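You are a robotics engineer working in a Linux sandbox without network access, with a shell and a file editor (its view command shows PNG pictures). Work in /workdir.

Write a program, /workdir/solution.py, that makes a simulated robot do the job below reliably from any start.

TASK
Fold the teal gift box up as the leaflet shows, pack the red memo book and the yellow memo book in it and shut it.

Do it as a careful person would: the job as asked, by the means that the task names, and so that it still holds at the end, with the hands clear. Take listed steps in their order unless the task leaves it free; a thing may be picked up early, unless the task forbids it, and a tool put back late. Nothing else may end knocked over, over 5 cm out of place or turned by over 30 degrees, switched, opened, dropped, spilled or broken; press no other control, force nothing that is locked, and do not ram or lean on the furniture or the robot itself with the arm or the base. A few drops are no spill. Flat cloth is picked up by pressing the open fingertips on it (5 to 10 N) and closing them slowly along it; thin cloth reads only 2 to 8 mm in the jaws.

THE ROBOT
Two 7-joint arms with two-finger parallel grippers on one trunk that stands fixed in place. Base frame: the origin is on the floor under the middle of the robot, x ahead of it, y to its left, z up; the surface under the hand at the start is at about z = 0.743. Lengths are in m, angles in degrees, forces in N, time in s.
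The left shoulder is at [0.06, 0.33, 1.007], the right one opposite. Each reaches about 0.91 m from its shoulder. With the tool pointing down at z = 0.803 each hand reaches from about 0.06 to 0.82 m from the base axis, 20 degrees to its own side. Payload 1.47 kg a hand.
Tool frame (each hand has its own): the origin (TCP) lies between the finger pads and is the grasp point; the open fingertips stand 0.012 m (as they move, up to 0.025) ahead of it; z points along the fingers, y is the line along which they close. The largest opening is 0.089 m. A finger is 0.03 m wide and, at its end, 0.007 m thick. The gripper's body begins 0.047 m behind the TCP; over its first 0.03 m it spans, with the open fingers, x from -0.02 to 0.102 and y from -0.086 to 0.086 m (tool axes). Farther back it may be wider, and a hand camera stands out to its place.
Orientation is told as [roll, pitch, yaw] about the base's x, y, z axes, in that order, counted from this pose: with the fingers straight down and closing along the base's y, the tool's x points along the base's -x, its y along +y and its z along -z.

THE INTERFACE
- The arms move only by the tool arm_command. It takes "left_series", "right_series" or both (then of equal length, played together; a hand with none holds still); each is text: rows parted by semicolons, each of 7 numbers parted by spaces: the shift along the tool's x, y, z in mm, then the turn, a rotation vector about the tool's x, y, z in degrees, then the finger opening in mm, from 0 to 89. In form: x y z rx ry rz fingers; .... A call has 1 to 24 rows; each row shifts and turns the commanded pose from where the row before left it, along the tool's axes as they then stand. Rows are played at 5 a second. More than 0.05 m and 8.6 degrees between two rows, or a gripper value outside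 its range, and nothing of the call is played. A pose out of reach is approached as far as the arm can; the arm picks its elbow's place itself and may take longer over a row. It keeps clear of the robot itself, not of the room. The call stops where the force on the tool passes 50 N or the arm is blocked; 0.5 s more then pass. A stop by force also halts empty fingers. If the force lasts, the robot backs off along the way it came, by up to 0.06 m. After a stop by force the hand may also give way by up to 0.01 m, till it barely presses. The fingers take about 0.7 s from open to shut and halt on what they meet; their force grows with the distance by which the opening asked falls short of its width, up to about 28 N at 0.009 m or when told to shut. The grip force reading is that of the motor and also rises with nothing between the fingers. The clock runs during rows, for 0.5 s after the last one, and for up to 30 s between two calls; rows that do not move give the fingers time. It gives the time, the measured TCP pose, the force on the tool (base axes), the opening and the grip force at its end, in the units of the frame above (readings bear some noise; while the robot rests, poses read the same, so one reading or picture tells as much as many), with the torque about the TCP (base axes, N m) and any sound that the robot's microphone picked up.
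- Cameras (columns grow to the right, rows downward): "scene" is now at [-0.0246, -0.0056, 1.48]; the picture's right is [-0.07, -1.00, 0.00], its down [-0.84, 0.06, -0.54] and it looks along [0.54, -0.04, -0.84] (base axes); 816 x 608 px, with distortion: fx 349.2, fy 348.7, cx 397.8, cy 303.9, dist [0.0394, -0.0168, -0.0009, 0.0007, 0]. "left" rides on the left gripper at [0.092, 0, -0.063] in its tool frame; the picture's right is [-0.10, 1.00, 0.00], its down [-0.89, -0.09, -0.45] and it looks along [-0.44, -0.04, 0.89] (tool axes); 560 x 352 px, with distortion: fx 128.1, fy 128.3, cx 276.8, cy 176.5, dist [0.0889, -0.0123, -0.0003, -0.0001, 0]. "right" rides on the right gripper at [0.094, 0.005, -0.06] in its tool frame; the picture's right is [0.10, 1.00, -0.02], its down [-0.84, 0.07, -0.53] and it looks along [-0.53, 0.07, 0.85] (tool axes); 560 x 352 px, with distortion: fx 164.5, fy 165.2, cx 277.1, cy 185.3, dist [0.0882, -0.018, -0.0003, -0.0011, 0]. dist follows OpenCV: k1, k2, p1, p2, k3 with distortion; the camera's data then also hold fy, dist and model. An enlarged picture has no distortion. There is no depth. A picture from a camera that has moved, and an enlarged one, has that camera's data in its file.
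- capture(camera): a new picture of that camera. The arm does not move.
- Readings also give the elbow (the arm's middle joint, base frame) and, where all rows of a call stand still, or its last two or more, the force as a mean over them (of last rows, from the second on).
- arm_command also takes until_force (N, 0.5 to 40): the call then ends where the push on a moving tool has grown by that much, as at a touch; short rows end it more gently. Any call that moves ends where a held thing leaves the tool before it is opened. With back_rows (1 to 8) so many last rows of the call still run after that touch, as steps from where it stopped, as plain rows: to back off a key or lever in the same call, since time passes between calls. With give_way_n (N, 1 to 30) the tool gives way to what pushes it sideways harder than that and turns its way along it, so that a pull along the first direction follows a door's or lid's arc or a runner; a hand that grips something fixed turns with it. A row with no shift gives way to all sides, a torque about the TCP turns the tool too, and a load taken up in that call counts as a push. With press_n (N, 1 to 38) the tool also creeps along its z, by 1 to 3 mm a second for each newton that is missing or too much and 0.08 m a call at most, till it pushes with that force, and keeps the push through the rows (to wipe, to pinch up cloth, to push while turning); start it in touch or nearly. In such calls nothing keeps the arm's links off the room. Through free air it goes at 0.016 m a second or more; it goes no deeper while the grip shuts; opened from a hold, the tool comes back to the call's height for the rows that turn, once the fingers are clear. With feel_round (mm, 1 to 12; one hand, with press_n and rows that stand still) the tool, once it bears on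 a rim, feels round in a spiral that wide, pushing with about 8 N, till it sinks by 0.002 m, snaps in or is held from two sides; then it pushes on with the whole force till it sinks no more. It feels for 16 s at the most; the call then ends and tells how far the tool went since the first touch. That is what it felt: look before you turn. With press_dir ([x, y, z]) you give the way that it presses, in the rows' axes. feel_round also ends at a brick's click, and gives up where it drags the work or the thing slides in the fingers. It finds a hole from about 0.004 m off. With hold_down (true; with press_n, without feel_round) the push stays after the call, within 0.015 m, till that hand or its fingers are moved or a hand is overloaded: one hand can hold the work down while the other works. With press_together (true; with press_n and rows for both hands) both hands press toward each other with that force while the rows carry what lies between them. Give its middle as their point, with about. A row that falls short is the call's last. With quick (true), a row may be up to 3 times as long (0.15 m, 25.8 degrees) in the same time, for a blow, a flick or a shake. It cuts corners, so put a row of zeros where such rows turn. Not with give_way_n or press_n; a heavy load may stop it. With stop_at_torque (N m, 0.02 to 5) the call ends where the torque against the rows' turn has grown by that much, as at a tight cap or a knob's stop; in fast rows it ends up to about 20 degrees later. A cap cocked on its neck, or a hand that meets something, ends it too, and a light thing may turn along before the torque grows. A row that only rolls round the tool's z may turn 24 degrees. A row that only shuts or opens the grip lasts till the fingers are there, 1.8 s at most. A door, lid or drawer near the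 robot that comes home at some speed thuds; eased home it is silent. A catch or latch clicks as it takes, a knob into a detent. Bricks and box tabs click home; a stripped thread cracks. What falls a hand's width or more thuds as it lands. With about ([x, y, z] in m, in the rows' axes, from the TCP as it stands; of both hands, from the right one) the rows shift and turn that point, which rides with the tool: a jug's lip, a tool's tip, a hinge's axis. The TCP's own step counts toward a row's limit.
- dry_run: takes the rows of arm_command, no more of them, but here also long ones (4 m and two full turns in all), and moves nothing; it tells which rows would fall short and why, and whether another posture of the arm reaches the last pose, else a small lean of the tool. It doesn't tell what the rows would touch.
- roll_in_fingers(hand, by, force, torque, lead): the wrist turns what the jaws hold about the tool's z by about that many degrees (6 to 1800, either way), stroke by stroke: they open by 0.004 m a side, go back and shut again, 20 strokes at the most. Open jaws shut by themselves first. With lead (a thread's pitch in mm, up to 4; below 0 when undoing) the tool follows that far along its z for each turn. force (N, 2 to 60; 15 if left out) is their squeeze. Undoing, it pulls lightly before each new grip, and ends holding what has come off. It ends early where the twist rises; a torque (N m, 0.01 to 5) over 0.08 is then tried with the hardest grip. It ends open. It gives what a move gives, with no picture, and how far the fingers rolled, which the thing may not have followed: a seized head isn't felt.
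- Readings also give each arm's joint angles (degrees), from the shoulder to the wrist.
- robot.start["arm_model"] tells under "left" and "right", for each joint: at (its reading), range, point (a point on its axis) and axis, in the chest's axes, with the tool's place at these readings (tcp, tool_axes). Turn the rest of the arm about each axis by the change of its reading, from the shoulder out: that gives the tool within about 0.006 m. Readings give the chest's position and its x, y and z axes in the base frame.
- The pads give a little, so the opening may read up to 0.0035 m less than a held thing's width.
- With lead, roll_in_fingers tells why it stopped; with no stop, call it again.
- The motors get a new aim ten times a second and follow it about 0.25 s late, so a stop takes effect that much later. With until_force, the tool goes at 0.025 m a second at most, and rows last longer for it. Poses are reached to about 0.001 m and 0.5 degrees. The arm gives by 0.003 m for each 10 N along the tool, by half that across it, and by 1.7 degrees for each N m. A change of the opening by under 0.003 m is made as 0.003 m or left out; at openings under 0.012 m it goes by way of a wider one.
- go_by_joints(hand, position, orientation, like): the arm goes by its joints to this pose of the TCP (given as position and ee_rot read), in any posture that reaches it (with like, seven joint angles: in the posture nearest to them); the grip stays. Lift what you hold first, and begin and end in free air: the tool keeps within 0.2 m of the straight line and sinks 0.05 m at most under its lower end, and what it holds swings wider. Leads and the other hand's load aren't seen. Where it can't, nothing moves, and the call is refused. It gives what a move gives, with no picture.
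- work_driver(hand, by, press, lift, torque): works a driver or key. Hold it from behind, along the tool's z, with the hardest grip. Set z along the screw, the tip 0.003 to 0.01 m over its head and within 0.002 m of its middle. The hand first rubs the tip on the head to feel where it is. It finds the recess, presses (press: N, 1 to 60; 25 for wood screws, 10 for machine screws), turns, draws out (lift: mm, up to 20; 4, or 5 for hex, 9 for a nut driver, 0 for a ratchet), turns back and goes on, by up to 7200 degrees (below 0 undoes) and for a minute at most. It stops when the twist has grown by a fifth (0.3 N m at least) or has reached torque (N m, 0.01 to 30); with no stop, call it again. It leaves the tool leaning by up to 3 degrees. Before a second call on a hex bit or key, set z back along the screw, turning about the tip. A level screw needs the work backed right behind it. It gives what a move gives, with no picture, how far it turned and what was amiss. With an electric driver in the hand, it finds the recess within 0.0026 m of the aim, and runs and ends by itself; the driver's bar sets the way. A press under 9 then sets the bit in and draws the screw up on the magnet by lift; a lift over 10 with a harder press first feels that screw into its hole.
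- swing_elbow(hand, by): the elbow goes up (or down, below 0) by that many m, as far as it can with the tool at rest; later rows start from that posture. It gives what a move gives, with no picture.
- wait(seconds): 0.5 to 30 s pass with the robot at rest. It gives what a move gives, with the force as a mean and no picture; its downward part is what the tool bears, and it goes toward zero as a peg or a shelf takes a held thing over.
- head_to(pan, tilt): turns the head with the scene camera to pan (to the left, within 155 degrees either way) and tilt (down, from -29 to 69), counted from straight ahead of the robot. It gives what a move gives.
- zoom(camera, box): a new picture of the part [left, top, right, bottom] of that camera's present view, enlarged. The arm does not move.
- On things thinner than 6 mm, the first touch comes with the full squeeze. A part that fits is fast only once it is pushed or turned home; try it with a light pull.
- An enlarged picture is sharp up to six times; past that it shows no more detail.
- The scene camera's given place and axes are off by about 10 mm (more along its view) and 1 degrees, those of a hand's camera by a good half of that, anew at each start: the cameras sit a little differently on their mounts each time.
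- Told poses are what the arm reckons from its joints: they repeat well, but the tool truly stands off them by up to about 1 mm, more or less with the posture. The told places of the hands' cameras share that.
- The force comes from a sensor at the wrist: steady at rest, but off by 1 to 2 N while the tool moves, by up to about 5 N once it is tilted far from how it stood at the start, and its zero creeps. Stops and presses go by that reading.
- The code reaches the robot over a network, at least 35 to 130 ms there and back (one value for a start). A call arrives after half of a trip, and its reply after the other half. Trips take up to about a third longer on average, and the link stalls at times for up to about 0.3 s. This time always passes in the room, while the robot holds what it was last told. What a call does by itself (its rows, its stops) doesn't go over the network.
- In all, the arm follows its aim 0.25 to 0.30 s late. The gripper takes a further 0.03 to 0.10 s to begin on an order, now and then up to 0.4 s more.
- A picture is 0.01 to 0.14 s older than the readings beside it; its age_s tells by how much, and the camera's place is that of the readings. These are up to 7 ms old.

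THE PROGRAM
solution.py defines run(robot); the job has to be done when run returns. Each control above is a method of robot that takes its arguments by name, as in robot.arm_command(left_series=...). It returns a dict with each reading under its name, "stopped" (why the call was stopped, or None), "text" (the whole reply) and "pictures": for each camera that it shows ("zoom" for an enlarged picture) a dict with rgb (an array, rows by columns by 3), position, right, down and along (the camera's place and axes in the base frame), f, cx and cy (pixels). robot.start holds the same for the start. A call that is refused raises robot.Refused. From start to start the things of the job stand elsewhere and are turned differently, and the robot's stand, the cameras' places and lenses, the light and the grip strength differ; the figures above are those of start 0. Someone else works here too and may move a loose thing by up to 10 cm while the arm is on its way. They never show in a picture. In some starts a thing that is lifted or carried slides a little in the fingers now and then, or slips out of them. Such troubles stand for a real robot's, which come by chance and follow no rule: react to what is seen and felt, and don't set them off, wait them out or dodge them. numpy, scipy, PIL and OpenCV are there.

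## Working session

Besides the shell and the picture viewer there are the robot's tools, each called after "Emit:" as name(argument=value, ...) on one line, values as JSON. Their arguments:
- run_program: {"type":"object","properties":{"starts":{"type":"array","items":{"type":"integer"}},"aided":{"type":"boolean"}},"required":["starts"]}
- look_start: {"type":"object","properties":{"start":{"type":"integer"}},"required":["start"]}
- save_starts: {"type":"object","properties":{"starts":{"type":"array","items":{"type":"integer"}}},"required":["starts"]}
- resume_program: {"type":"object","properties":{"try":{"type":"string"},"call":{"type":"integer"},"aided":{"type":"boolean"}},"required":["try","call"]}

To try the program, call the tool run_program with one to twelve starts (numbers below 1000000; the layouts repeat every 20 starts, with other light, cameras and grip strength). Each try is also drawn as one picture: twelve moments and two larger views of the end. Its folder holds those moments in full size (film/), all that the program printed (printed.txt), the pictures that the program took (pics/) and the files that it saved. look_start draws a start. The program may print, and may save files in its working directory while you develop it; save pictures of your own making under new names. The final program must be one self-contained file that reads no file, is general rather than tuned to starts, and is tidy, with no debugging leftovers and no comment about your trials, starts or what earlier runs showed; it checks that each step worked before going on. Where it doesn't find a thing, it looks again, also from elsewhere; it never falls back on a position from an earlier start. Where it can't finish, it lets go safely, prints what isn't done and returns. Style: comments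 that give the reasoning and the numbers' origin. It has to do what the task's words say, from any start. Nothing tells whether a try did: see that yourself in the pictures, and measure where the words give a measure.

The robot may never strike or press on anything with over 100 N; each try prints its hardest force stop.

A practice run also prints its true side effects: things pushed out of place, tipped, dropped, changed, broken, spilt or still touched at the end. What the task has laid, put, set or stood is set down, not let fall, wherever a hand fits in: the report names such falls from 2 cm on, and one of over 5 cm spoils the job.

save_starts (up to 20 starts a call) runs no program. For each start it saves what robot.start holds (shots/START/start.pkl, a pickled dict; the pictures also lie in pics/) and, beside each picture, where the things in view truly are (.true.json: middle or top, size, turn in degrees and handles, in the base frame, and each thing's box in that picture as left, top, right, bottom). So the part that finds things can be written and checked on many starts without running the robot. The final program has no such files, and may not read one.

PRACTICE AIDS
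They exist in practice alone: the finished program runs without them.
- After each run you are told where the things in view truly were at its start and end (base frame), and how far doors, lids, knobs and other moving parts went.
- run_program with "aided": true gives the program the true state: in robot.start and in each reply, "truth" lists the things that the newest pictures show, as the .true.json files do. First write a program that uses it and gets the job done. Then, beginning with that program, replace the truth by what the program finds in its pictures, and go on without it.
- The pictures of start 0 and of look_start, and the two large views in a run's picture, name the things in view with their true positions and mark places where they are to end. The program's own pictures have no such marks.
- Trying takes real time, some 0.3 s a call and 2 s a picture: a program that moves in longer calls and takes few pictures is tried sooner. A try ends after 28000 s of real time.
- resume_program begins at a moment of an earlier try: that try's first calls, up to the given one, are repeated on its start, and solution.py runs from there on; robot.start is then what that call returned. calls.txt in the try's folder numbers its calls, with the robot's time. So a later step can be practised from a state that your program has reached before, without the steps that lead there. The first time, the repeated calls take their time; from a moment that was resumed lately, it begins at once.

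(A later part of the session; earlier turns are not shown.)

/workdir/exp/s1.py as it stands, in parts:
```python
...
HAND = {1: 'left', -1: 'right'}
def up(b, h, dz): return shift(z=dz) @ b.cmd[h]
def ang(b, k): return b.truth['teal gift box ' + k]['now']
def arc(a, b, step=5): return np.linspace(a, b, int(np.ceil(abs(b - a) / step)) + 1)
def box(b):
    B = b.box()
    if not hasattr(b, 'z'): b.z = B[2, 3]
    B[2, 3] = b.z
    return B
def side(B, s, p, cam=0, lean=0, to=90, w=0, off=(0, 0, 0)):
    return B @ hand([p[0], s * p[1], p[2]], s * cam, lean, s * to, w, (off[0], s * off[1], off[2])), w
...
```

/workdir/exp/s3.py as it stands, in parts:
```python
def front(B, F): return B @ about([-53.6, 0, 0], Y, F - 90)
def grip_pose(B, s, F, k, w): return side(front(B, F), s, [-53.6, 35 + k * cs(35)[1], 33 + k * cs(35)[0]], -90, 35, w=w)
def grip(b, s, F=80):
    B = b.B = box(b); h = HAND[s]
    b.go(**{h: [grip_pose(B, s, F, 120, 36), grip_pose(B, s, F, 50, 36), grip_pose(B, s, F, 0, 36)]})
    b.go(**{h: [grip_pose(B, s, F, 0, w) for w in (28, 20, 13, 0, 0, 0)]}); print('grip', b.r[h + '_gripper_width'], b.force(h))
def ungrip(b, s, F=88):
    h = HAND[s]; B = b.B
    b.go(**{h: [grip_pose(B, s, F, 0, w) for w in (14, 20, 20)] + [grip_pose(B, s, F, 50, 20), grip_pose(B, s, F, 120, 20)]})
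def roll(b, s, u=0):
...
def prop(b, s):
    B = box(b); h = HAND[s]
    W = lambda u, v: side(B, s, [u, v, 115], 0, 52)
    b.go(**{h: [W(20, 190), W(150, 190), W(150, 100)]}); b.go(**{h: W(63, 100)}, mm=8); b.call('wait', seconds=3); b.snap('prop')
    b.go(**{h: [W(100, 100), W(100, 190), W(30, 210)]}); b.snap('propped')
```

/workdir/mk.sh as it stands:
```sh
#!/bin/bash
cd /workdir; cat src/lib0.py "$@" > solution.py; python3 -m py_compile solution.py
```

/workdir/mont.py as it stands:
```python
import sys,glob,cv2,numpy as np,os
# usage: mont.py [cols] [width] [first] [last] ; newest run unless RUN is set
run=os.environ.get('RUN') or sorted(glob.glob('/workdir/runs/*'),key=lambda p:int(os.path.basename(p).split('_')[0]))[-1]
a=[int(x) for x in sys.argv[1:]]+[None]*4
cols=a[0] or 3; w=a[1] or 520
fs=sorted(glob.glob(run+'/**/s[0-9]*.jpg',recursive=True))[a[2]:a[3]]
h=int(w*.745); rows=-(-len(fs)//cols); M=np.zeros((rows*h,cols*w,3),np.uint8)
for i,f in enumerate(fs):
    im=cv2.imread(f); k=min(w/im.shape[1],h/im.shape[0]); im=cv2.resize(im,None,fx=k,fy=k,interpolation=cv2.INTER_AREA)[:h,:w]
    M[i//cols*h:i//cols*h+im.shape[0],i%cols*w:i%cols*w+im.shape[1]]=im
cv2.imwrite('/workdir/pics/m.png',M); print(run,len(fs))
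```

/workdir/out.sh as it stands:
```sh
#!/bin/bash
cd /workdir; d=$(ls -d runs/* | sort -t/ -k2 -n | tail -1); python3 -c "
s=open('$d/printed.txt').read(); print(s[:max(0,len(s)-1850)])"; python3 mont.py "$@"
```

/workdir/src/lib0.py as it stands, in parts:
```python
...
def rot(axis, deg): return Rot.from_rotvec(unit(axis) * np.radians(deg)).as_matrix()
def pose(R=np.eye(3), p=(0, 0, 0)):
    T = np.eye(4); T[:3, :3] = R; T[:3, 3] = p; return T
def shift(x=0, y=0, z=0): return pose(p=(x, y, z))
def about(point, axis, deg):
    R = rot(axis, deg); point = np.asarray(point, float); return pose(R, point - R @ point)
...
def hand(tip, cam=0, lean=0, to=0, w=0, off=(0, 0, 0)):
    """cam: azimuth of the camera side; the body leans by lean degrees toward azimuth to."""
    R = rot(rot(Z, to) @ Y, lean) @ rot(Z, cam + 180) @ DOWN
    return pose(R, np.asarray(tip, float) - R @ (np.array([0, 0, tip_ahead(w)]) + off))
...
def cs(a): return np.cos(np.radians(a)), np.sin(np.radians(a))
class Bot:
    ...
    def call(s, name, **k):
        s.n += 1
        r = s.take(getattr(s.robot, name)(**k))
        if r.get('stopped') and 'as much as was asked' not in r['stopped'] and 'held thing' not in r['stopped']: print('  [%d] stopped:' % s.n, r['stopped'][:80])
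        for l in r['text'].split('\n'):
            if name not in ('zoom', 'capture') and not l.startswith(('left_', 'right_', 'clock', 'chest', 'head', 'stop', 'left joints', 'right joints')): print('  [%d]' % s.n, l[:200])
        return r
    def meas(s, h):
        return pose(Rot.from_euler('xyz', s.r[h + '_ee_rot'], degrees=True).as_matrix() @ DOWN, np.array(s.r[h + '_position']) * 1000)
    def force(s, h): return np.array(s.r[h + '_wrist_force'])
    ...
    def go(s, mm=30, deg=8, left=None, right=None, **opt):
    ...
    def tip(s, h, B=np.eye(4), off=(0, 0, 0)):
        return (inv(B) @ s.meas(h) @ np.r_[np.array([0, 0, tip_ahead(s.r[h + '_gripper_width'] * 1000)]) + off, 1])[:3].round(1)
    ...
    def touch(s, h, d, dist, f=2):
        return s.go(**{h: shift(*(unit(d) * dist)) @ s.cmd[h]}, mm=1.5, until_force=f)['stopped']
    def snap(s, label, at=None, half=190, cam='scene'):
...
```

Emit:
resume_program(try="052_start12", call=89, aided=true)

```text
start 12: the program ran to its end; ended at 294 s after 25 calls; force stops 0; side effects: gift box front is still touched; picture: runs/056_start12/film.png
truly, at the start (base frame, m): teal gift box middle [0.437, 0.099, 0.736], turned -86.0 degrees; red memo book middle [0.435, -0.299, 0.753], turned -137.0 degrees; teal gift box inside top [0.441, 0.099, 0.737], turned -86.0 degrees; yellow memo book middle [0.467, -0.211, 0.753], turned -166.0 degrees; stock board middle [0.452, -0.254, 0.74], turned -19.0 degrees; teal gift box left outer wall middle [0.428, 0.208, 0.736], turned to -0.0 degrees (shut 90.0, open 0.0); teal gift box left wall top middle [0.426, 0.239, 0.736], turned to 0.0 degrees (shut 90.0, open 0.0); teal gift box left back ear middle [0.509, 0.206, 0.736], turned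 to 0.0 degrees (shut 90.0, open 0.0); teal gift box left front ear middle [0.349, 0.194, 0.736], turned to -0.0 degrees (shut 90.0, open 0.0); teal gift box back wall middle [0.518, 0.105, 0.736], turned to -0.0 degrees (shut 90.0, open 0.0); teal gift box front wall middle [0.355, 0.093, 0.736], turned to 0.0 degrees (shut 90.0, open 0.0); teal gift box left inner wall middle [0.424, 0.269, 0.736], turned to 0.0 degrees (shut 90.0, open 0.0); teal gift box left lid wing middle [0.594, 0.204, 0.736], turned to 0.0 degrees (shut 90.0, open 0.0); teal gift box right outer wall middle [0.445, -0.01, 0.736], turned to -0.0 degrees (shut 90.0, open 0.0); teal gift box lid middle [0.599, 0.111, 0.736], turned to -0.0 degrees (shut 90.0, open 0.0); teal gift box right back ear middle [0.524, 0.003, 0.736], turned to 0.0 degrees (shut 90.0, open 0.0)
truly, at the end (base frame, m): teal gift box middle [0.448, 0.105, 0.736], turned -87.0 degrees; red memo book middle [0.435, -0.299, 0.753], turned -137.0 degrees; teal gift box inside top [0.452, 0.105, 0.737], turned -87.0 degrees; yellow memo book middle [0.467, -0.211, 0.753], turned -166.0 degrees; teal gift box right front ear middle [0.421, 0.023, 0.764], turned to 84.7 degrees (shut 90.0, open 0.0); teal gift box front wall middle [0.394, 0.102, 0.764], turned to 87.8 degrees (shut 90.0, open 0.0); teal gift box lid middle [0.509, 0.108, 0.845], turned to 1.2 degrees (shut 90.0, open 0.0); teal gift box left wall top middle [0.444, 0.183, 0.793], turned to 84.8 degrees (shut 90.0, open 0.0); teal gift box left lid wing middle [0.504, 0.201, 0.847], turned to 1.5 degrees (shut 90.0, open 0.0); teal gift box right outer wall middle [0.453, 0.004, 0.757], turned to 45.6 degrees (shut 90.0, open 0.0); teal gift box right back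 ear middle [0.485, 0.025, 0.765], turned to 82.4 degrees (shut 90.0, open 0.0); teal gift box left inner wall middle [0.444, 0.18, 0.766], turned to 94.4 degrees (shut 90.0, open 0.0); teal gift box tuck flap middle [0.514, 0.108, 0.923], turned to 0.2 degrees (shut 90.0, open 0.0); teal gift box left outer wall middle [0.444, 0.186, 0.765], turned to 89.5 degrees (shut 90.0, open 0.0); teal gift box left back ear middle [0.476, 0.185, 0.765], turned to 89.4 degrees (shut 90.0, open 0.0); teal gift box left front ear middle [0.413, 0.182, 0.764], turned to 89.5 degrees (shut 90.0, open 0.0)
truly, parts that move: teal gift box left outer wall turns from 90 (shut) to 0 (open) degrees: -0 at the start, -0 to 90.7 on the way, 89.5 at the end; teal gift box left wall top turns from 90 (shut) to 0 (open) degrees: 0 at the start, 0 to 99.6 on the way, 84.8 at the end; teal gift box left back ear turns from 90 (shut) to 0 (open) degrees: 0 at the start, 0 to 96.9 on the way, 89.4 at the end; teal gift box left front ear turns from 90 (shut) to 0 (open) degrees: -0 at the start, -0 to 97.2 on the way, 89.5 at the end; teal gift box back wall turns from 90 (shut) to 0 (open) degrees: -0 at the start, -0 to 91.9 on the way, 85.4 at the end; teal gift box front wall turns from 90 (shut) to 0 (open) degrees: 0 at the start, 0 to 87.9 on the way, 87.8 at the end; teal gift box left inner wall turns from 90 (shut) to 0 (open) degrees: 0 at the start, 0 to 100.9 on the way, 94.4 at the end; teal gift box left lid wing turns from 90 (shut) to 0 (open) degrees: 0 at the start, 0 to 2.8 on the way, 1.5 at the end
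[95] prop | F=88 B=92 LO=47 RO=46 RFE=85 LBE=88 RBE=88 LID=2 LW=2 | 448 105 736 -87.0 0 L 1 2 1 R 1 1 4
[97] propped | F=88 B=83 RO=46 LFE=85 RFE=85 LBE=80 RBE=80 LW=2 | 448 105 736 -87.0 0 L 1 2 1 R 0 -1 5
98 up [87.2, 1.3, 1.4] [87.8, 79.3, 89.2, 88.8] [0.  0.4 0.6] [ 0.1 99.2 67.3]
99 48 [90.5, 15.9, 9.4] [87.8, 79.3, 90.4, 90.7] [0.2 3.4 2. ] [-1.5 91.  70.5]
100 top [90.4, 70.5, 13.9] [87.8, 80.0, 90.1, 94.7] [-2.3  0.3  7.4] [-1.3 84.8 64.2]
101 54 [90.5, 75.9, 24.3] [87.8, 80.5, 90.2, 96.0] [-3.9  1.2 10.4] [-1.4 84.4 62.3]
102 51 [90.6, 75.5, 27.9] [87.8, 80.8, 92.5, 96.4] [-5.2  1.7 15.6] [-0.9 83.9 62.1]
103 48 [90.7, 76.4, 27.9] [87.7, 81.0, 97.0, 96.9] [-7.   2.4 22.1] [-0.8 82.9 61.5]
[105] dwell | F=88 B=83 LO=91 RO=46 LT=86 LI=20 LFE=97 RFE=85 LBE=96 RBE=80 LW=2 | 449 103 736 -88.0 0 L -6 1 19 R 0 -1 4
106 in [90.1, 92.6, 29.1] [87.8, 84.1, 89.6, 90.4] [-0.1 -0.5  1.5] [-1.6 37.5 44.9]
107 30 [89.9, 96.5, 46.2] [87.8, 84.7, 89.5, 89.5] [ 0.1 -0.8  1.6] [-1.  37.8 29.3]
108 62 [89.8, 99.6, 63.9] [87.7, 85.4, 89.5, 89.5] [-1.6 -4.7  3.9] [-1.5 46.8 12.7]
109 70 [89.2, 92.8, 73.6] [87.6, 85.4, 89.4, 89.4] [-4.  -7.2  7. ] [-0.6 49.2 11.6]
110 74 [89.2, 83.4, 87.0] [87.4, 85.4, 89.4, 89.4] [-2.4 -9.7  4.7] [-0.9 52.2 11.4]
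111 77 [89.3, 77.8, 95.7] [87.4, 85.4, 89.4, 89.4] [-3.1 -9.8  4.9] [-0.6 54.9 11.2]
112 80 [89.6, 79.4, 100.9] [87.4, 85.4, 89.5, 89.4] [-1.5 -7.8  2.5] [-0.5 60.2 10.1]
113 out [89.5, 84.8, 94.4] [87.8, 85.4, 89.5, 89.4] [-0.3 -0.3  0.1] [ 0.4 40.3 99.4]
[114] out | F=88 LO=90 RO=46 LT=85 LI=94 LFE=90 RFE=85 LBE=89 RBE=82 LW=2 | 448 105 736 -87.0 0 L -0 -0 0 R 0 1 4
```

```bash
cd /workdir && ./out.sh 2 600
```

```text
/workdir/runs/056_start12 4
```

```bash
cd /workdir
tail -3 runs/056_start12/calls.txt; cat > exp/r.py <<'E'
N0 = 113
def main(b):
    b.call('capture', camera='scene'); b.B = box(b)
    ungrip(b, -1); b.go(right=side(b.B, -1, [-50, 220, 150], -90, 35))
    b.go(left=up(b, 'left', 40)); grip(b, 1, 88); b.go(left=grip_pose(b.B, 1, 88, -2, 0)); b.snap('grip'); roll(b, -1)
    b.go(right=side(b.B, -1, [0, 250, 200], -90, 0)); ungrip(b, 1); b.go(left=side(b.B, 1, [-50, 220, 150], -90, 35)); b.snap('tray')
E
./mk.sh exp/s1.py exp/s2.py exp/s3.py exp/r.py
```

```text
112 291.7 s arm_command
113 293.9 s arm_command
114 293.9 s zoom
```

Emit:
resume_program(try="056_start12", call=113, aided=true)

```text
start 12: the program ran to its end; ended at 349 s after 30 calls; force stops 0; side effects: none; picture: runs/057_start12/film.png
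truly, at the start (base frame, m): teal gift box middle [0.437, 0.099, 0.736], turned -86.0 degrees; red memo book middle [0.435, -0.299, 0.753], turned -137.0 degrees; teal gift box inside top [0.441, 0.099, 0.737], turned -86.0 degrees; yellow memo book middle [0.467, -0.211, 0.753], turned -166.0 degrees; stock board middle [0.452, -0.254, 0.74], turned -19.0 degrees; teal gift box left outer wall middle [0.428, 0.208, 0.736], turned to -0.0 degrees (shut 90.0, open 0.0); teal gift box left wall top middle [0.426, 0.239, 0.736], turned to 0.0 degrees (shut 90.0, open 0.0); teal gift box left back ear middle [0.509, 0.206, 0.736], turned to 0.0 degrees (shut 90.0, open 0.0); teal gift box left front ear middle [0.349, 0.194, 0.736], turned to -0.0 degrees (shut 90.0, open 0.0); teal gift box back wall middle [0.518, 0.105, 0.736], turned to -0.0 degrees (shut 90.0, open 0.0); teal gift box front wall middle [0.355, 0.093, 0.736], turned to 0.0 degrees (shut 90.0, open 0.0); teal gift box left inner wall middle [0.424, 0.269, 0.736], turned to 0.0 degrees (shut 90.0, open 0.0); teal gift box left lid wing middle [0.594, 0.204, 0.736], turned to 0.0 degrees (shut 90.0, open 0.0); teal gift box right outer wall middle [0.445, -0.01, 0.736], turned to -0.0 degrees (shut 90.0, open 0.0); teal gift box lid middle [0.599, 0.111, 0.736], turned to -0.0 degrees (shut 90.0, open 0.0); teal gift box right back ear middle [0.524, 0.003, 0.736], turned to 0.0 degrees (shut 90.0, open 0.0)
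truly, at the end (base frame, m): teal gift box middle [0.449, 0.102, 0.736], turned -87.0 degrees; red memo book middle [0.435, -0.299, 0.753], turned -137.0 degrees; teal gift box inside top [0.453, 0.102, 0.737], turned -87.0 degrees; yellow memo book middle [0.467, -0.211, 0.753], turned -166.0 degrees; teal gift box left lid wing middle [0.504, 0.199, 0.847], turned to 1.4 degrees (shut 90.0, open 0.0); teal gift box right lid wing middle [0.514, 0.012, 0.847], turned to 0.6 degrees (shut 90.0, open 0.0); teal gift box left wall top middle [0.445, 0.181, 0.793], turned to 85.1 degrees (shut 90.0, open 0.0); teal gift box left front ear middle [0.414, 0.179, 0.764], turned to 89.5 degrees (shut 90.0, open 0.0); teal gift box left outer wall middle [0.445, 0.183, 0.765], turned to 89.5 degrees (shut 90.0, open 0.0); teal gift box left inner wall middle [0.445, 0.178, 0.766], turned to 94.2 degrees (shut 90.0, open 0.0); teal gift box left back ear middle [0.477, 0.182, 0.765], turned to 89.4 degrees (shut 90.0, open 0.0); teal gift box right wall top middle [0.453, 0.023, 0.794], turned to 80.1 degrees (shut 90.0, open 0.0); stock board middle [0.452, -0.254, 0.74], turned -19.0 degrees; teal gift box right outer wall middle [0.453, 0.021, 0.765], turned to 89.2 degrees (shut 90.0, open 0.0); teal gift box tuck flap middle [0.513, 0.105, 0.923], turned to 0.2 degrees (shut 90.0, open 0.0); teal gift box right front ear middle [0.422, 0.022, 0.764], turned to 89.4 degrees (shut 90.0, open 0.0)
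truly, parts that move: teal gift box left outer wall turns from 90 (shut) to 0 (open) degrees: -0 at the start, -0 to 90.7 on the way, 89.5 at the end; teal gift box left wall top turns from 90 (shut) to 0 (open) degrees: 0 at the start, 0 to 99.6 on the way, 85.1 at the end; teal gift box left back ear turns from 90 (shut) to 0 (open) degrees: 0 at the start, 0 to 96.9 on the way, 89.4 at the end; teal gift box left front ear turns from 90 (shut) to 0 (open) degrees: -0 at the start, -0 to 97.2 on the way, 89.5 at the end; teal gift box back wall turns from 90 (shut) to 0 (open) degrees: -0 at the start, -0 to 91.9 on the way, 86.1 at the end; teal gift box front wall turns from 90 (shut) to 0 (open) degrees: 0 at the start, 0 to 87.9 on the way, 87.6 at the end; teal gift box left inner wall turns from 90 (shut) to 0 (open) degrees: 0 at the start, 0 to 100.9 on the way, 94.2 at the end; teal gift box left lid wing turns from 90 (shut) to 0 (open) degrees: 0 at the start, 0 to 2.8 on the way, 1.4 at the end
grip 0.0019 [-0.8  2.   4. ]
[122] grip | F=88 B=85 LO=90 LT=85 LI=94 LFE=90 RFE=85 LBE=89 RBE=82 LW=2 | 449 104 736 -87.0 0 L -1 3 6 R -0 -0 0
123 up [90.2, 2.9, 2.1] [87.7, 84.8, 89.7, 89.7] [ 0.2 -0.9  0.6] [  0.5 -94.8  68.1]
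124 48 [90.6, 30.8, 9.8] [87.7, 84.8, 93.9, 91.9] [-0.1 -3.5  1.8] [ -0.7 -87.5  69.9]
125 top [90.4, 86.8, 9.6] [87.7, 84.8, 90.0, 90.2] [ 0.  -0.9  3.2] [ -0.1 -80.9  62.1]
126 54 [90.4, 90.5, 12.8] [87.7, 84.8, 90.1, 90.1] [-0.8 -2.   8.3] [  0.3 -79.6  60.5]
127 51 [90.5, 91.4, 12.5] [87.7, 84.8, 90.1, 90.1] [-1.2 -1.9  9.9] [  0.3 -78.9  60.2]
128 48 [90.5, 93.7, 10.9] [87.7, 84.8, 90.2, 90.1] [-2.1 -3.3 15. ] [  0.5 -78.6  59.9]
[130] dwell | F=88 LO=90 RO=90 LT=85 RT=102 LI=94 RI=4 LFE=89 RFE=90 LBE=89 RBE=90 | 449 104 736 -87.0 0 L -0 3 5 R -1 -2 13
131 in [90.4, 103.3, 13.5] [87.7, 86.0, 90.0, 89.9] [-0.2 -0.1  1.9] [ -0.4 -33.9  44.5]
132 30 [90.4, 103.6, 33.2] [87.7, 86.1, 90.0, 90.0] [0.4 0.4 1.8] [ -0.4 -34.1  29.3]
133 62 [90.4, 103.4, 58.1] [87.7, 86.1, 89.9, 89.9] [-0.6  1.3  1.9] [ -0.7 -44.8  11.4]
134 70 [89.3, 98.8, 65.6] [87.7, 86.1, 89.4, 89.4] [-1.6  4.   3.8] [ -0.8 -47.4  11.7]
135 74 [89.1, 88.0, 80.3] [87.6, 86.1, 89.4, 89.4] [-1.1  5.4  3.4] [ -0.4 -51.   11. ]
136 77 [89.1, 85.3, 84.2] [87.5, 86.1, 89.4, 89.4] [-2.   7.3  3.5] [ -0.3 -51.7  10.7]
137 80 [89.2, 80.7, 91.1] [87.5, 86.1, 89.4, 89.4] [-1.7  8.2  3.3] [ -0.4 -53.4  10.8]
138 out [89.2, 80.0, 91.9] [87.5, 86.1, 89.4, 89.4] [ 0.  -0.2  0.2] [  0.1 -37.5  99. ]
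[139] out | F=88 LO=90 RO=89 LT=85 RT=80 LI=94 RI=92 LFE=89 LBE=89 | 449 102 736 -87.0 0 L 1 0 5 R 0 -0 0
[143] tray | LO=90 RO=89 LT=85 RT=80 LI=94 LFE=90 LBE=89 RBE=89 | 449 102 736 -87.0 0 L 0 1 1 R 0 -0 0
```

```bash
cd /workdir && ./out.sh 2 600
```

```text
/workdir/runs/057_start12 4
```

View /workdir/pics/m.png

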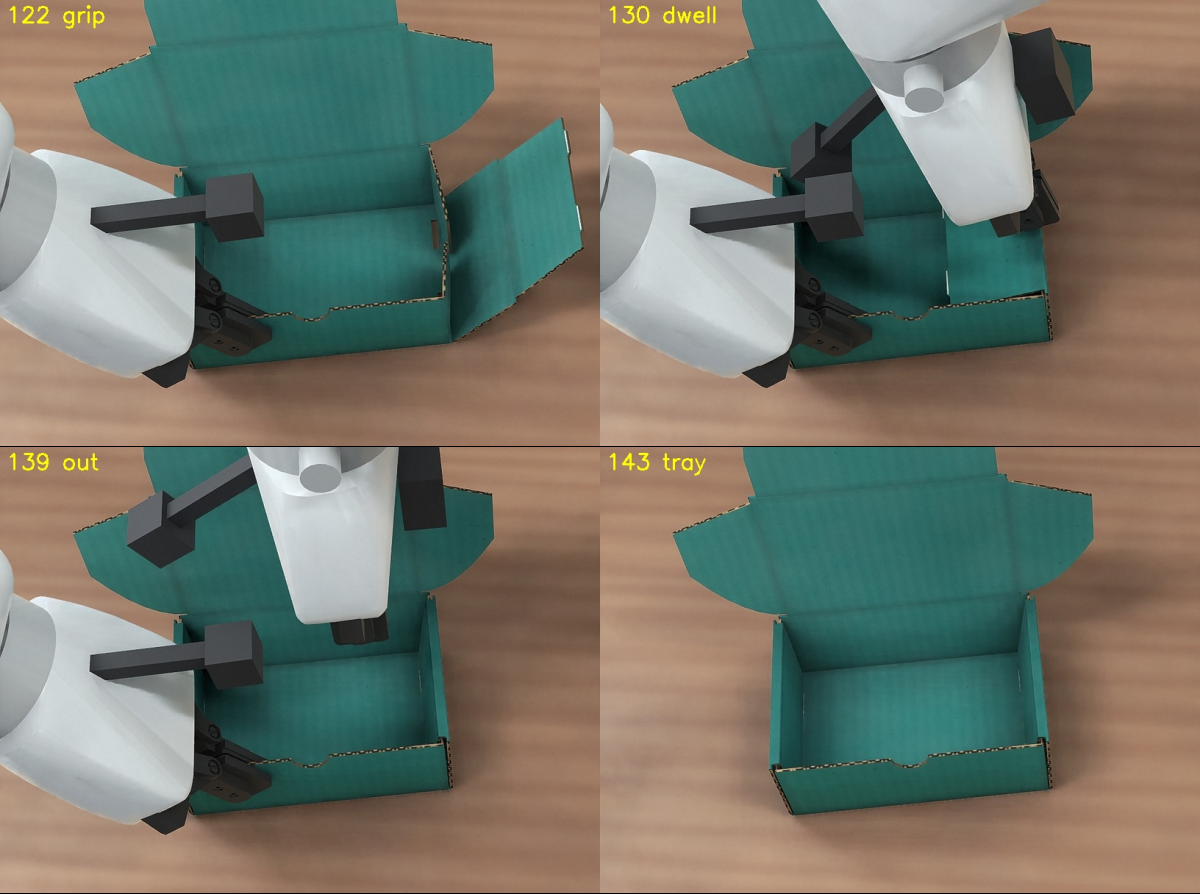

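```bash
cd /workdir
sed -n 134,139p runs/057_start12/calls.txt; cat > exp/s4.py <<'E'
def pack(b, name, z):
    b.call('capture', camera='scene'); t = b.truth[name]; B = box(b)
    c = np.array(t['centre']) * 1000; wd, ln, ht = np.array(t['size']) * 1000
    az = (t['yaw'] + 90) % 180
    K = pose(rot(Z, az + 180), c - [0, 0, ht / 2])
    def G(F, dz, w): return F @ hand([-8, 0, 6 + dz], 180, 12, 180, wd), w
    b.go(right=[G(K, 120, 85), G(K, 30, 85)]); b.go(right=G(K, 0, 85), mm=10); b.go(right=[G(K, 0, wd - 8)] * 4); print('book', wd, ln, b.r['right_gripper_width'])
    P = B @ shift(50 - ln / 2, 0, z)
    b.go(right=[G(K, 100, wd - 8), G(P @ shift(-15), 110 - z, wd - 8), G(P, 65 - z, wd - 8)]); b.call('wait', seconds=1); print(b.force('right'))
    b.go(right=G(P, 5, wd - 8), mm=8); b.touch('right', -Z, 10, 3); b.snap('down')
    b.go(right=[(b.cmd['right'], wd + 12)] * 3 + [G(P, 70 - z, wd + 12), G(P @ shift(-20), 110 - z, wd + 12), G(P @ shift(-20, -200), 110, wd + 12)]); b.snap('in')
def wing(b, s, top):
    B = box(b); h = HAND[s]
    Ld = B @ about([53.6, 0, 0], Y, 90 - ang(b, 'back wall')) @ shift(53.6, 0, 56.8) @ about([0, 0, 0], Y, -ang(b, 'lid'))
    def G(a, k, w): return side(Ld @ about([0, s * 72.5, 0], Z, s * a), s, [0, 72.5 + 35 + k * cs(25)[1], 62 + k * cs(25)[0]], -90, 25, w=w)
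    b.go(**{h: [G(0, 70, 40), G(0, 0, 40)] + [G(0, 0, w) for w in (25, 13, 0, 0, 0)]}); print(b.r[h + '_gripper_width'])
    b.go(**{h: [G(a, 0, 0) for a in arc(0, top, 7)]}); b.call('wait', seconds=8); b.snap('wing'); print(b.r[h + '_joint angles'])
    b.go(**{h: [G(a, 0, 0) for a in arc(top, 92, 7)] + [G(92, 0, 20)] * 3 + [G(92, 60, 20)]})
    b.go(**{h: side(B, s, [-30, 200, 200], -90, 25, w=20)}); b.snap('rest')
E
cat > exp/r.py <<'E'
N0 = 137
def main(b):
    b.call('capture', camera='scene'); b.B = B = box(b); s = -1; h = 'right'
    def rep(l): print(b.n, l, [ang(b, h + ' ' + k) for k in ('outer wall', 'wall top', 'inner wall')], b.force(h), b.tip(h, box(b)))
    O = lambda v, z, lean=0: side(B, s, [0, v, z], -90, lean, off=(-15, 0, 0))
    for v in (73, 77, 81, 85): b.go(**{h: O(v, 10, -6)}, mm=3); rep(v)
    b.go(**{h: [O(45, 15), O(45, 100)]}); rep('out'); b.cmd[h] = b.meas(h)
    b.go(right=side(b.B, -1, [0, 150, 200], -90, 0)); ungrip(b, 1); b.go(left=side(b.B, 1, [-50, 220, 150], -90, 35)); b.cmd['left'] = b.meas('left')
    pack(b, 'red memo book', 2); pack(b, 'yellow memo book', 18)
E
./mk.sh exp/s1.py exp/s2.py exp/s3.py exp/s4.py exp/r.py
```

```text
134 337.9 s arm_command
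135 338.9 s arm_command
136 339.9 s arm_command
137 340.9 s arm_command
138 342.4 s arm_command
139 342.4 s zoom
```

Emit:
resume_program(try="057_start12", call=137, aided=true)

```text
start 12: the program ran to its end; ended at 395 s after 33 calls; force stops 0; side effects: none; picture: runs/058_start12/film.png
truly, at the start (base frame, m): teal gift box middle [0.437, 0.099, 0.736], turned -86.0 degrees; red memo book middle [0.435, -0.299, 0.753], turned -137.0 degrees; teal gift box inside top [0.441, 0.099, 0.737], turned -86.0 degrees; yellow memo book middle [0.467, -0.211, 0.753], turned -166.0 degrees; stock board middle [0.452, -0.254, 0.74], turned -19.0 degrees; teal gift box left outer wall middle [0.428, 0.208, 0.736], turned to -0.0 degrees (shut 90.0, open 0.0); teal gift box left wall top middle [0.426, 0.239, 0.736], turned to 0.0 degrees (shut 90.0, open 0.0); teal gift box left back ear middle [0.509, 0.206, 0.736], turned to 0.0 degrees (shut 90.0, open 0.0); teal gift box left front ear middle [0.349, 0.194, 0.736], turned to -0.0 degrees (shut 90.0, open 0.0); teal gift box back wall middle [0.518, 0.105, 0.736], turned to -0.0 degrees (shut 90.0, open 0.0); teal gift box front wall middle [0.355, 0.093, 0.736], turned to 0.0 degrees (shut 90.0, open 0.0); teal gift box left inner wall middle [0.424, 0.269, 0.736], turned to 0.0 degrees (shut 90.0, open 0.0); teal gift box left lid wing middle [0.594, 0.204, 0.736], turned to 0.0 degrees (shut 90.0, open 0.0); teal gift box right outer wall middle [0.445, -0.01, 0.736], turned to -0.0 degrees (shut 90.0, open 0.0); teal gift box lid middle [0.599, 0.111, 0.736], turned to -0.0 degrees (shut 90.0, open 0.0); teal gift box right back ear middle [0.524, 0.003, 0.736], turned to 0.0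 degrees (shut 90.0, open 0.0)
truly, at the end (base frame, m): teal gift box middle [0.449, 0.102, 0.736], turned -87.0 degrees; red memo book middle [0.439, -0.297, 0.753], turned -136.0 degrees; teal gift box inside top [0.453, 0.102, 0.737], turned -87.0 degrees; yellow memo book middle [0.455, 0.102, 0.745], turned -87.0 degrees; teal gift box right lid wing middle [0.514, 0.012, 0.847], turned to 0.6 degrees (shut 90.0, open 0.0); teal gift box right wall top middle [0.453, 0.023, 0.793], turned to 86.7 degrees (shut 90.0, open 0.0); teal gift box right outer wall middle [0.454, 0.021, 0.765], turned to 89.5 degrees (shut 90.0, open 0.0); teal gift box right front ear middle [0.422, 0.022, 0.764], turned to 89.4 degrees (shut 90.0, open 0.0); teal gift box right inner wall middle [0.453, 0.026, 0.765], turned to 92.6 degrees (shut 90.0, open 0.0); teal gift box left lid wing middle [0.504, 0.199, 0.847], turned to 1.4 degrees (shut 90.0, open 0.0); teal gift box left wall top middle [0.445, 0.181, 0.793], turned to 85.1 degrees (shut 90.0, open 0.0); teal gift box left front ear middle [0.414, 0.179, 0.764], turned to 89.4 degrees (shut 90.0, open 0.0); teal gift box left outer wall middle [0.445, 0.183, 0.765], turned to 89.5 degrees (shut 90.0, open 0.0); teal gift box left inner wall middle [0.445, 0.178, 0.766], turned to 94.2 degrees (shut 90.0, open 0.0); stock board middle [0.452, -0.254, 0.74], turned -19.0 degrees; teal gift box left back ear middle [0.477, 0.182, 0.765], turned to 89.4 degrees (shut 90.0, open 0.0)
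truly, parts that move: teal gift box left outer wall turns from 90 (shut) to 0 (open) degrees: -0 at the start, -0 to 89.5 on the way, 89.5 at the end; teal gift box left wall top turns from 90 (shut) to 0 (open) degrees: 0 at the start, 0 to 85.1 on the way, 85.1 at the end; teal gift box left back ear turns from 90 (shut) to 0 (open) degrees: 0 at the start, 0 to 89.4 on the way, 89.4 at the end; teal gift box left front ear turns from 90 (shut) to 0 (open) degrees: -0 at the start, -0 to 89.5 on the way, 89.4 at the end; teal gift box back wall turns from 90 (shut) to 0 (open) degrees: -0 at the start, -0 to 86.1 on the way, 86.1 at the end; teal gift box front wall turns from 90 (shut) to 0 (open) degrees: 0 at the start, 0 to 87.8 on the way, 87.6 at the end; teal gift box left inner wall turns from 90 (shut) to 0 (open) degrees: 0 at the start, 0 to 94.4 on the way, 94.2 at the end; teal gift box left lid wing turns from 90 (shut) to 0 (open) degrees: 0 at the start, 0 to 1.5 on the way, 1.4 at the end
139 73 [89.6, 73.8, 103.4] [-1.4  7.4  4.4] [ -0.2 -58.5   9.8]
140 77 [89.6, 82.9, 97.5] [-1.1  9.3  1.4] [ -0.2 -60.9   7.9]
141 81 [89.6, 83.6, 96.9] [-1.9 11.8  1.7] [  0.8 -61.3   8.1]
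142 85 [89.6, 84.2, 96.3] [-2.8 14.3  1.5] [  0.4 -61.2   9.3]
143 out [89.5, 86.2, 93.1] [ 0.3 -0.3  0.2] [  0.7 -38.5  97. ]
book 55.0 89.0 0.0525
[-0.1 -0.2  0. ]
[157] down | F=88 B=86 LO=90 RO=90 LT=85 RT=87 LI=94 RI=93 LFE=90 RFE=89 LBE=89 RBE=89 | 449 102 736 -87.0 0 L 0 1 1 R -0 -0 1
[159] in | LO=90 RO=90 LT=85 RT=87 LI=94 RI=93 LFE=90 RFE=89 RBE=89 | 449 102 736 -87.0 0 L 0 2 1 R -1 0 0
book 55.0 89.0 0.0547
[ 0.1  0.  -0.3]
[168] down | F=88 B=86 LO=90 RO=90 LT=85 RT=87 LI=94 RI=93 LFE=90 RFE=89 LBE=89 RBE=89 | 449 102 736 -87.0 0 L 1 1 0 R 0 -0 -0
[170] in | LO=90 RO=90 LT=85 RT=87 LI=94 RI=93 LFE=89 RFE=89 RBE=89 | 449 102 736 -87.0 0 L 0 1 1 R -0 -0 0
```

```bash
cd /workdir && ./out.sh 2 600
```

```text
/workdir/runs/058_start12 4
```

View /workdir/pics/m.png

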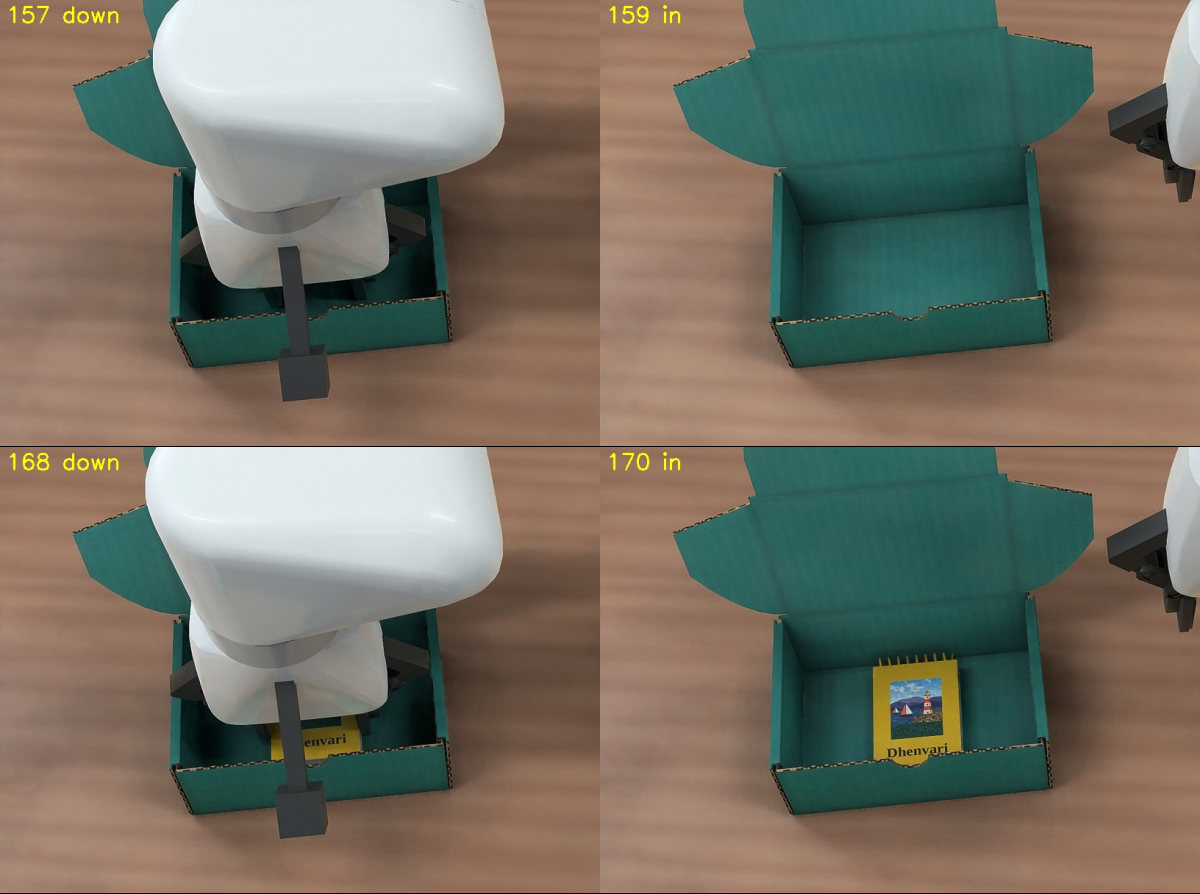

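```bash
cd /workdir && sed -n 146,170p runs/058_start12/calls.txt | tr '\n' ';'; ls runs/058_start12/film; python3 -c "
import cv2; im=cv2.imread('runs/058_start12/film.png'); print(im.shape); cv2.imwrite('pics/m.png', cv2.resize(im,None,fx=.7,fy=.7,interpolation=cv2.INTER_AREA))"
```

```text
146 353.2 s arm_command;147 353.2 s capture;148 356.3 s arm_command;149 357.7 s arm_command;150 359.5 s arm_command;151 360.4 s arm_command;152 364.8 s arm_command;153 366.3 s wait;154 368.5 s arm_command;155 370.5 s arm_command;156 370.6 s capture;157 370.7 s zoom;158 374.5 s arm_command;159 374.6 s zoom;160 374.6 s capture;161 378.0 s arm_command;162 379.4 s arm_command;163 381.2 s arm_command;164 385.4 s arm_command;165 386.9 s wait;166 388.7 s arm_command;167 390.7 s arm_command;168 390.8 s zoom;169 394.4 s arm_command;170 394.5 s zoom;00_292s.png
01_308s.png
02_308s.png
03_329s.png
04_341s.png
05_353s.png
06_353s.png
07_371s.png
08_375s.png
09_394s.png
10_394s.png
11_395s.png
(1000, 1280, 3)
```

View /workdir/pics/m.png

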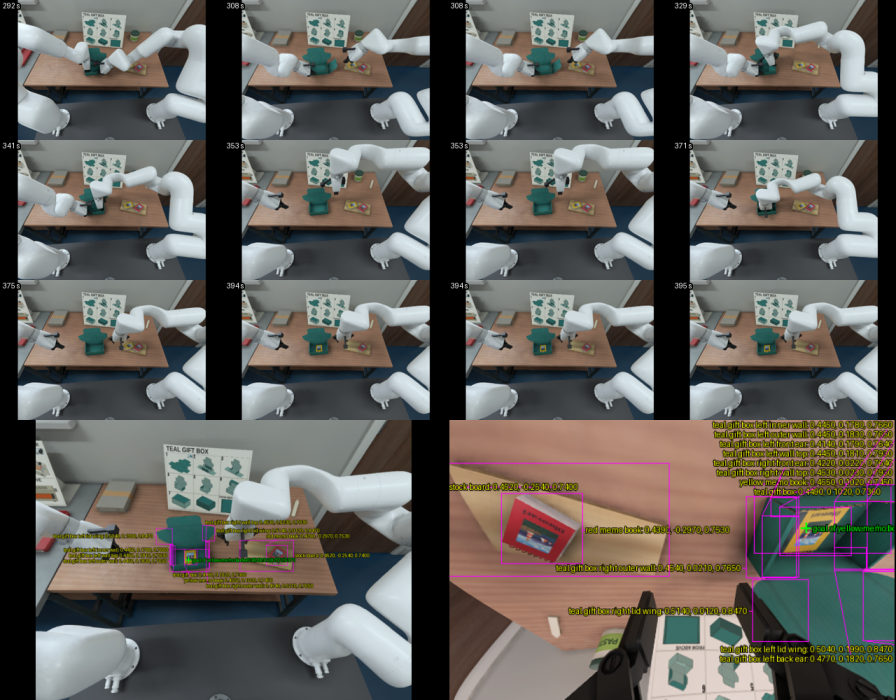

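```bash
cd /workdir
sed -i 's/33 + k \* cs(35)\[0\]/GZ + k * cs(35)[0]/; 1i GZ = 33' exp/s3.py; sed -i "s/ and 'held thing' not in r\['stopped'\]: print/: print/" src/lib0.py
cat >> exp/s4.py <<'E'
def lidframe(b, B):
    return B @ about([53.6, 0, 0], Y, 90 - ang(b, 'back wall')) @ shift(53.6, 0, 56.8)
def tuck(b, s, top):
    B = box(b); h = HAND[s]; T = lidframe(b, B) @ shift(z=104.6)
    def G(a, k, w): return side(T @ about([0, 0, 0], Y, -a), s, [0, 35 + k * cs(80)[1], 30 + k * cs(80)[0]], -90, 80, w=w)
    b.go(**{h: [G(0, 70, 40), G(0, 0, 40)] + [G(0, 0, w) for w in (25, 13, 0, 0, 0)]}); print(b.r[h + '_gripper_width'], b.r[h + '_joint angles'])
    b.go(**{h: [G(a, 0, 0) for a in arc(0, top, 7)]}); b.call('wait', seconds=8); b.snap('tuck'); print(b.r[h + '_joint angles'])
    b.go(**{h: [G(a, 0, 0) for a in arc(top, 55, 7)] + [G(55, 0, 20)] * 3 + [G(55, 60, 20)]})
    b.go(**{h: side(B, s, [-30, 200, 220], -90, 25, w=20)}); b.snap('rest')
E
cat > exp/r.py <<'E'
N0 = 170
GZ = 45
def main(b):
    b.call('capture', camera='scene'); b.B = B = box(b); b.truth.setdefault('teal gift box back wall', {'now': 86}); b.truth.setdefault('teal gift box lid', {'now': 1})
    pack(b, 'red memo book', 18)
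    grip(b, -1, 88); wing(b, 1, 150); ungrip(b, -1); b.go(right=side(b.B, -1, [-50, 220, 150], -90, 35))
    grip(b, 1, 88); wing(b, -1, 150); tuck(b, -1, 90)
E
./mk.sh exp/s1.py exp/s2.py exp/s3.py exp/s4.py exp/r.py
```

```text
(no output)
```

Emit:
resume_program(try="058_start12", call=170, aided=true)

```text
start 12: the program ran to its end; ended at 466 s after 29 calls; force stops 0; side effects: gift box front is still touched; gift box right dust is still touched; picture: runs/059_start12/film.png
truly, at the start (base frame, m): teal gift box middle [0.437, 0.099, 0.736], turned -86.0 degrees; red memo book middle [0.435, -0.299, 0.753], turned -137.0 degrees; teal gift box inside top [0.441, 0.099, 0.737], turned -86.0 degrees; yellow memo book middle [0.467, -0.211, 0.753], turned -166.0 degrees; stock board middle [0.452, -0.254, 0.74], turned -19.0 degrees; teal gift box left outer wall middle [0.428, 0.208, 0.736], turned to -0.0 degrees (shut 90.0, open 0.0); teal gift box left wall top middle [0.426, 0.239, 0.736], turned to 0.0 degrees (shut 90.0, open 0.0); teal gift box left back ear middle [0.509, 0.206, 0.736], turned to 0.0 degrees (shut 90.0, open 0.0); teal gift box left front ear middle [0.349, 0.194, 0.736], turned to -0.0 degrees (shut 90.0, open 0.0); teal gift box back wall middle [0.518, 0.105, 0.736], turned to -0.0 degrees (shut 90.0, open 0.0); teal gift box front wall middle [0.355, 0.093, 0.736], turned to 0.0 degrees (shut 90.0, open 0.0); teal gift box left inner wall middle [0.424, 0.269, 0.736], turned to 0.0 degrees (shut 90.0, open 0.0); teal gift box left lid wing middle [0.594, 0.204, 0.736], turned to 0.0 degrees (shut 90.0, open 0.0); teal gift box right outer wall middle [0.445, -0.01, 0.736], turned to -0.0 degrees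 (shut 90.0, open 0.0); teal gift box lid middle [0.599, 0.111, 0.736], turned to -0.0 degrees (shut 90.0, open 0.0); teal gift box right back ear middle [0.524, 0.003, 0.736], turned to 0.0 degrees (shut 90.0, open 0.0)
truly, at the end (base frame, m): teal gift box middle [0.448, 0.101, 0.736], turned -87.0 degrees; red memo book middle [0.455, 0.101, 0.761], turned -87.0 degrees; teal gift box inside top [0.452, 0.101, 0.737], turned -87.0 degrees; yellow memo book middle [0.453, 0.101, 0.745], turned -88.0 degrees; teal gift box right lid wing middle [0.497, 0.044, 0.848], turned to 127.9 degrees (shut 90.0, open 0.0); teal gift box left front ear middle [0.413, 0.178, 0.764], turned to 89.5 degrees (shut 90.0, open 0.0); teal gift box front wall middle [0.394, 0.098, 0.764], turned to 88.0 degrees (shut 90.0, open 0.0); teal gift box left wall top middle [0.444, 0.18, 0.793], turned to 85.4 degrees (shut 90.0, open 0.0); teal gift box lid middle [0.511, 0.104, 0.845], turned to 0.3 degrees (shut 90.0, open 0.0); teal gift box left inner wall middle [0.444, 0.177, 0.766], turned to 93.8 degrees (shut 90.0, open 0.0); teal gift box left outer wall middle [0.444, 0.182, 0.765], turned to 89.5 degrees (shut 90.0, open 0.0); teal gift box tuck flap middle [0.527, 0.105, 0.919], turned to -23.7 degrees (shut 90.0, open 0.0); teal gift box right wall top middle [0.452, 0.022, 0.793], turned to 87.6 degrees (shut 90.0, open 0.0); teal gift box left lid wing middle [0.486, 0.176, 0.848], turned to 88.3 degrees (shut 90.0, open 0.0); teal gift box right inner wall middle [0.452, 0.025, 0.765], turned to 91.6 degrees (shut 90.0, open 0.0); teal gift box right outer wall middle [0.452, 0.02, 0.765], turned to 89.5 degrees (shut 90.0, open 0.0)
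truly, parts that move: teal gift box left outer wall turns from 90 (shut) to 0 (open) degrees: -0 at the start, -0 to 89.5 on the way, 89.5 at the end; teal gift box left wall top turns from 90 (shut) to 0 (open) degrees: 0 at the start, 0 to 85.4 on the way, 85.4 at the end; teal gift box left back ear turns from 90 (shut) to 0 (open) degrees: 0 at the start, 0 to 89.4 on the way, 89.4 at the end; teal gift box left front ear turns from 90 (shut) to 0 (open) degrees: -0 at the start, -0 to 89.5 on the way, 89.5 at the end; teal gift box back wall turns from 90 (shut) to 0 (open) degrees: -0 at the start, -0 to 86.2 on the way, 84.5 at the end; teal gift box front wall turns from 90 (shut) to 0 (open) degrees: 0 at the start, 0 to 88 on the way, 88 at the end; teal gift box left inner wall turns from 90 (shut) to 0 (open) degrees: 0 at the start, 0 to 94.2 on the way, 93.8 at the end; teal gift box left lid wing turns from 90 (shut) to 0 (open) degrees: 0 at the start, 0 to 148.8 on the way, 88.3 at the end
book 55.0 89.0 0.0547
[-0.1 -0.2 -0.4]
[181] down | F=88 B=86 LO=90 RO=90 LT=85 RT=87 LI=94 RI=92 LFE=89 RFE=89 LBE=89 RBE=89 | 449 102 736 -87.0 0 L 1 2 1 R 0 -0 1
[183] in | LO=90 RO=90 LT=85 RT=87 LI=94 RI=92 LFE=89 RFE=89 RBE=89 | 449 102 736 -87.0 0 L 0 1 1 R -0 -0 0
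grip 0.0019 [ 0.2 -0.1  2.8]
0.0019
[189] wing | F=88 B=84 RO=90 LT=85 RT=87 RI=92 RFE=89 LBE=89 RBE=89 LID=3 LW=149 TK=-45 | 448 103 736 -86.0 0 L -2 1 3 R 1 0 3
[-7.8, 13.9, 44.1, 120.5, -37.7, 62.0, 120.1]
[192] rest | F=88 B=84 RO=90 LT=85 RT=87 LI=94 RI=92 LFE=90 RFE=90 RBE=89 | 448 102 736 -87.0 0 L 0 1 1 R -0 -1 4
grip 0.0019 [0.6 2.1 2.1]
0.0019
  [198] right hand out of reach, approached as far as the arm can: row 21 (row 21: joint 1 at its end (1 is at the shoulder); short by 0.005 m and 6.0 degrees)
[199] FAIL | F=88 LO=90 LT=85 RT=88 LI=94 RI=92 LFE=90 RBE=89 LW=88 RW=128 TK=-24 | 448 101 736 -87.0 0 L 0 1 1 R 0 -0 4
HALT reach [[175.7, -71.2, -88.6, 94.8, -87.3, 104.4, 123.1]]
```

```bash
cd /workdir && ./out.sh 3 480
```

```text
/workdir/runs/059_start12 5
```

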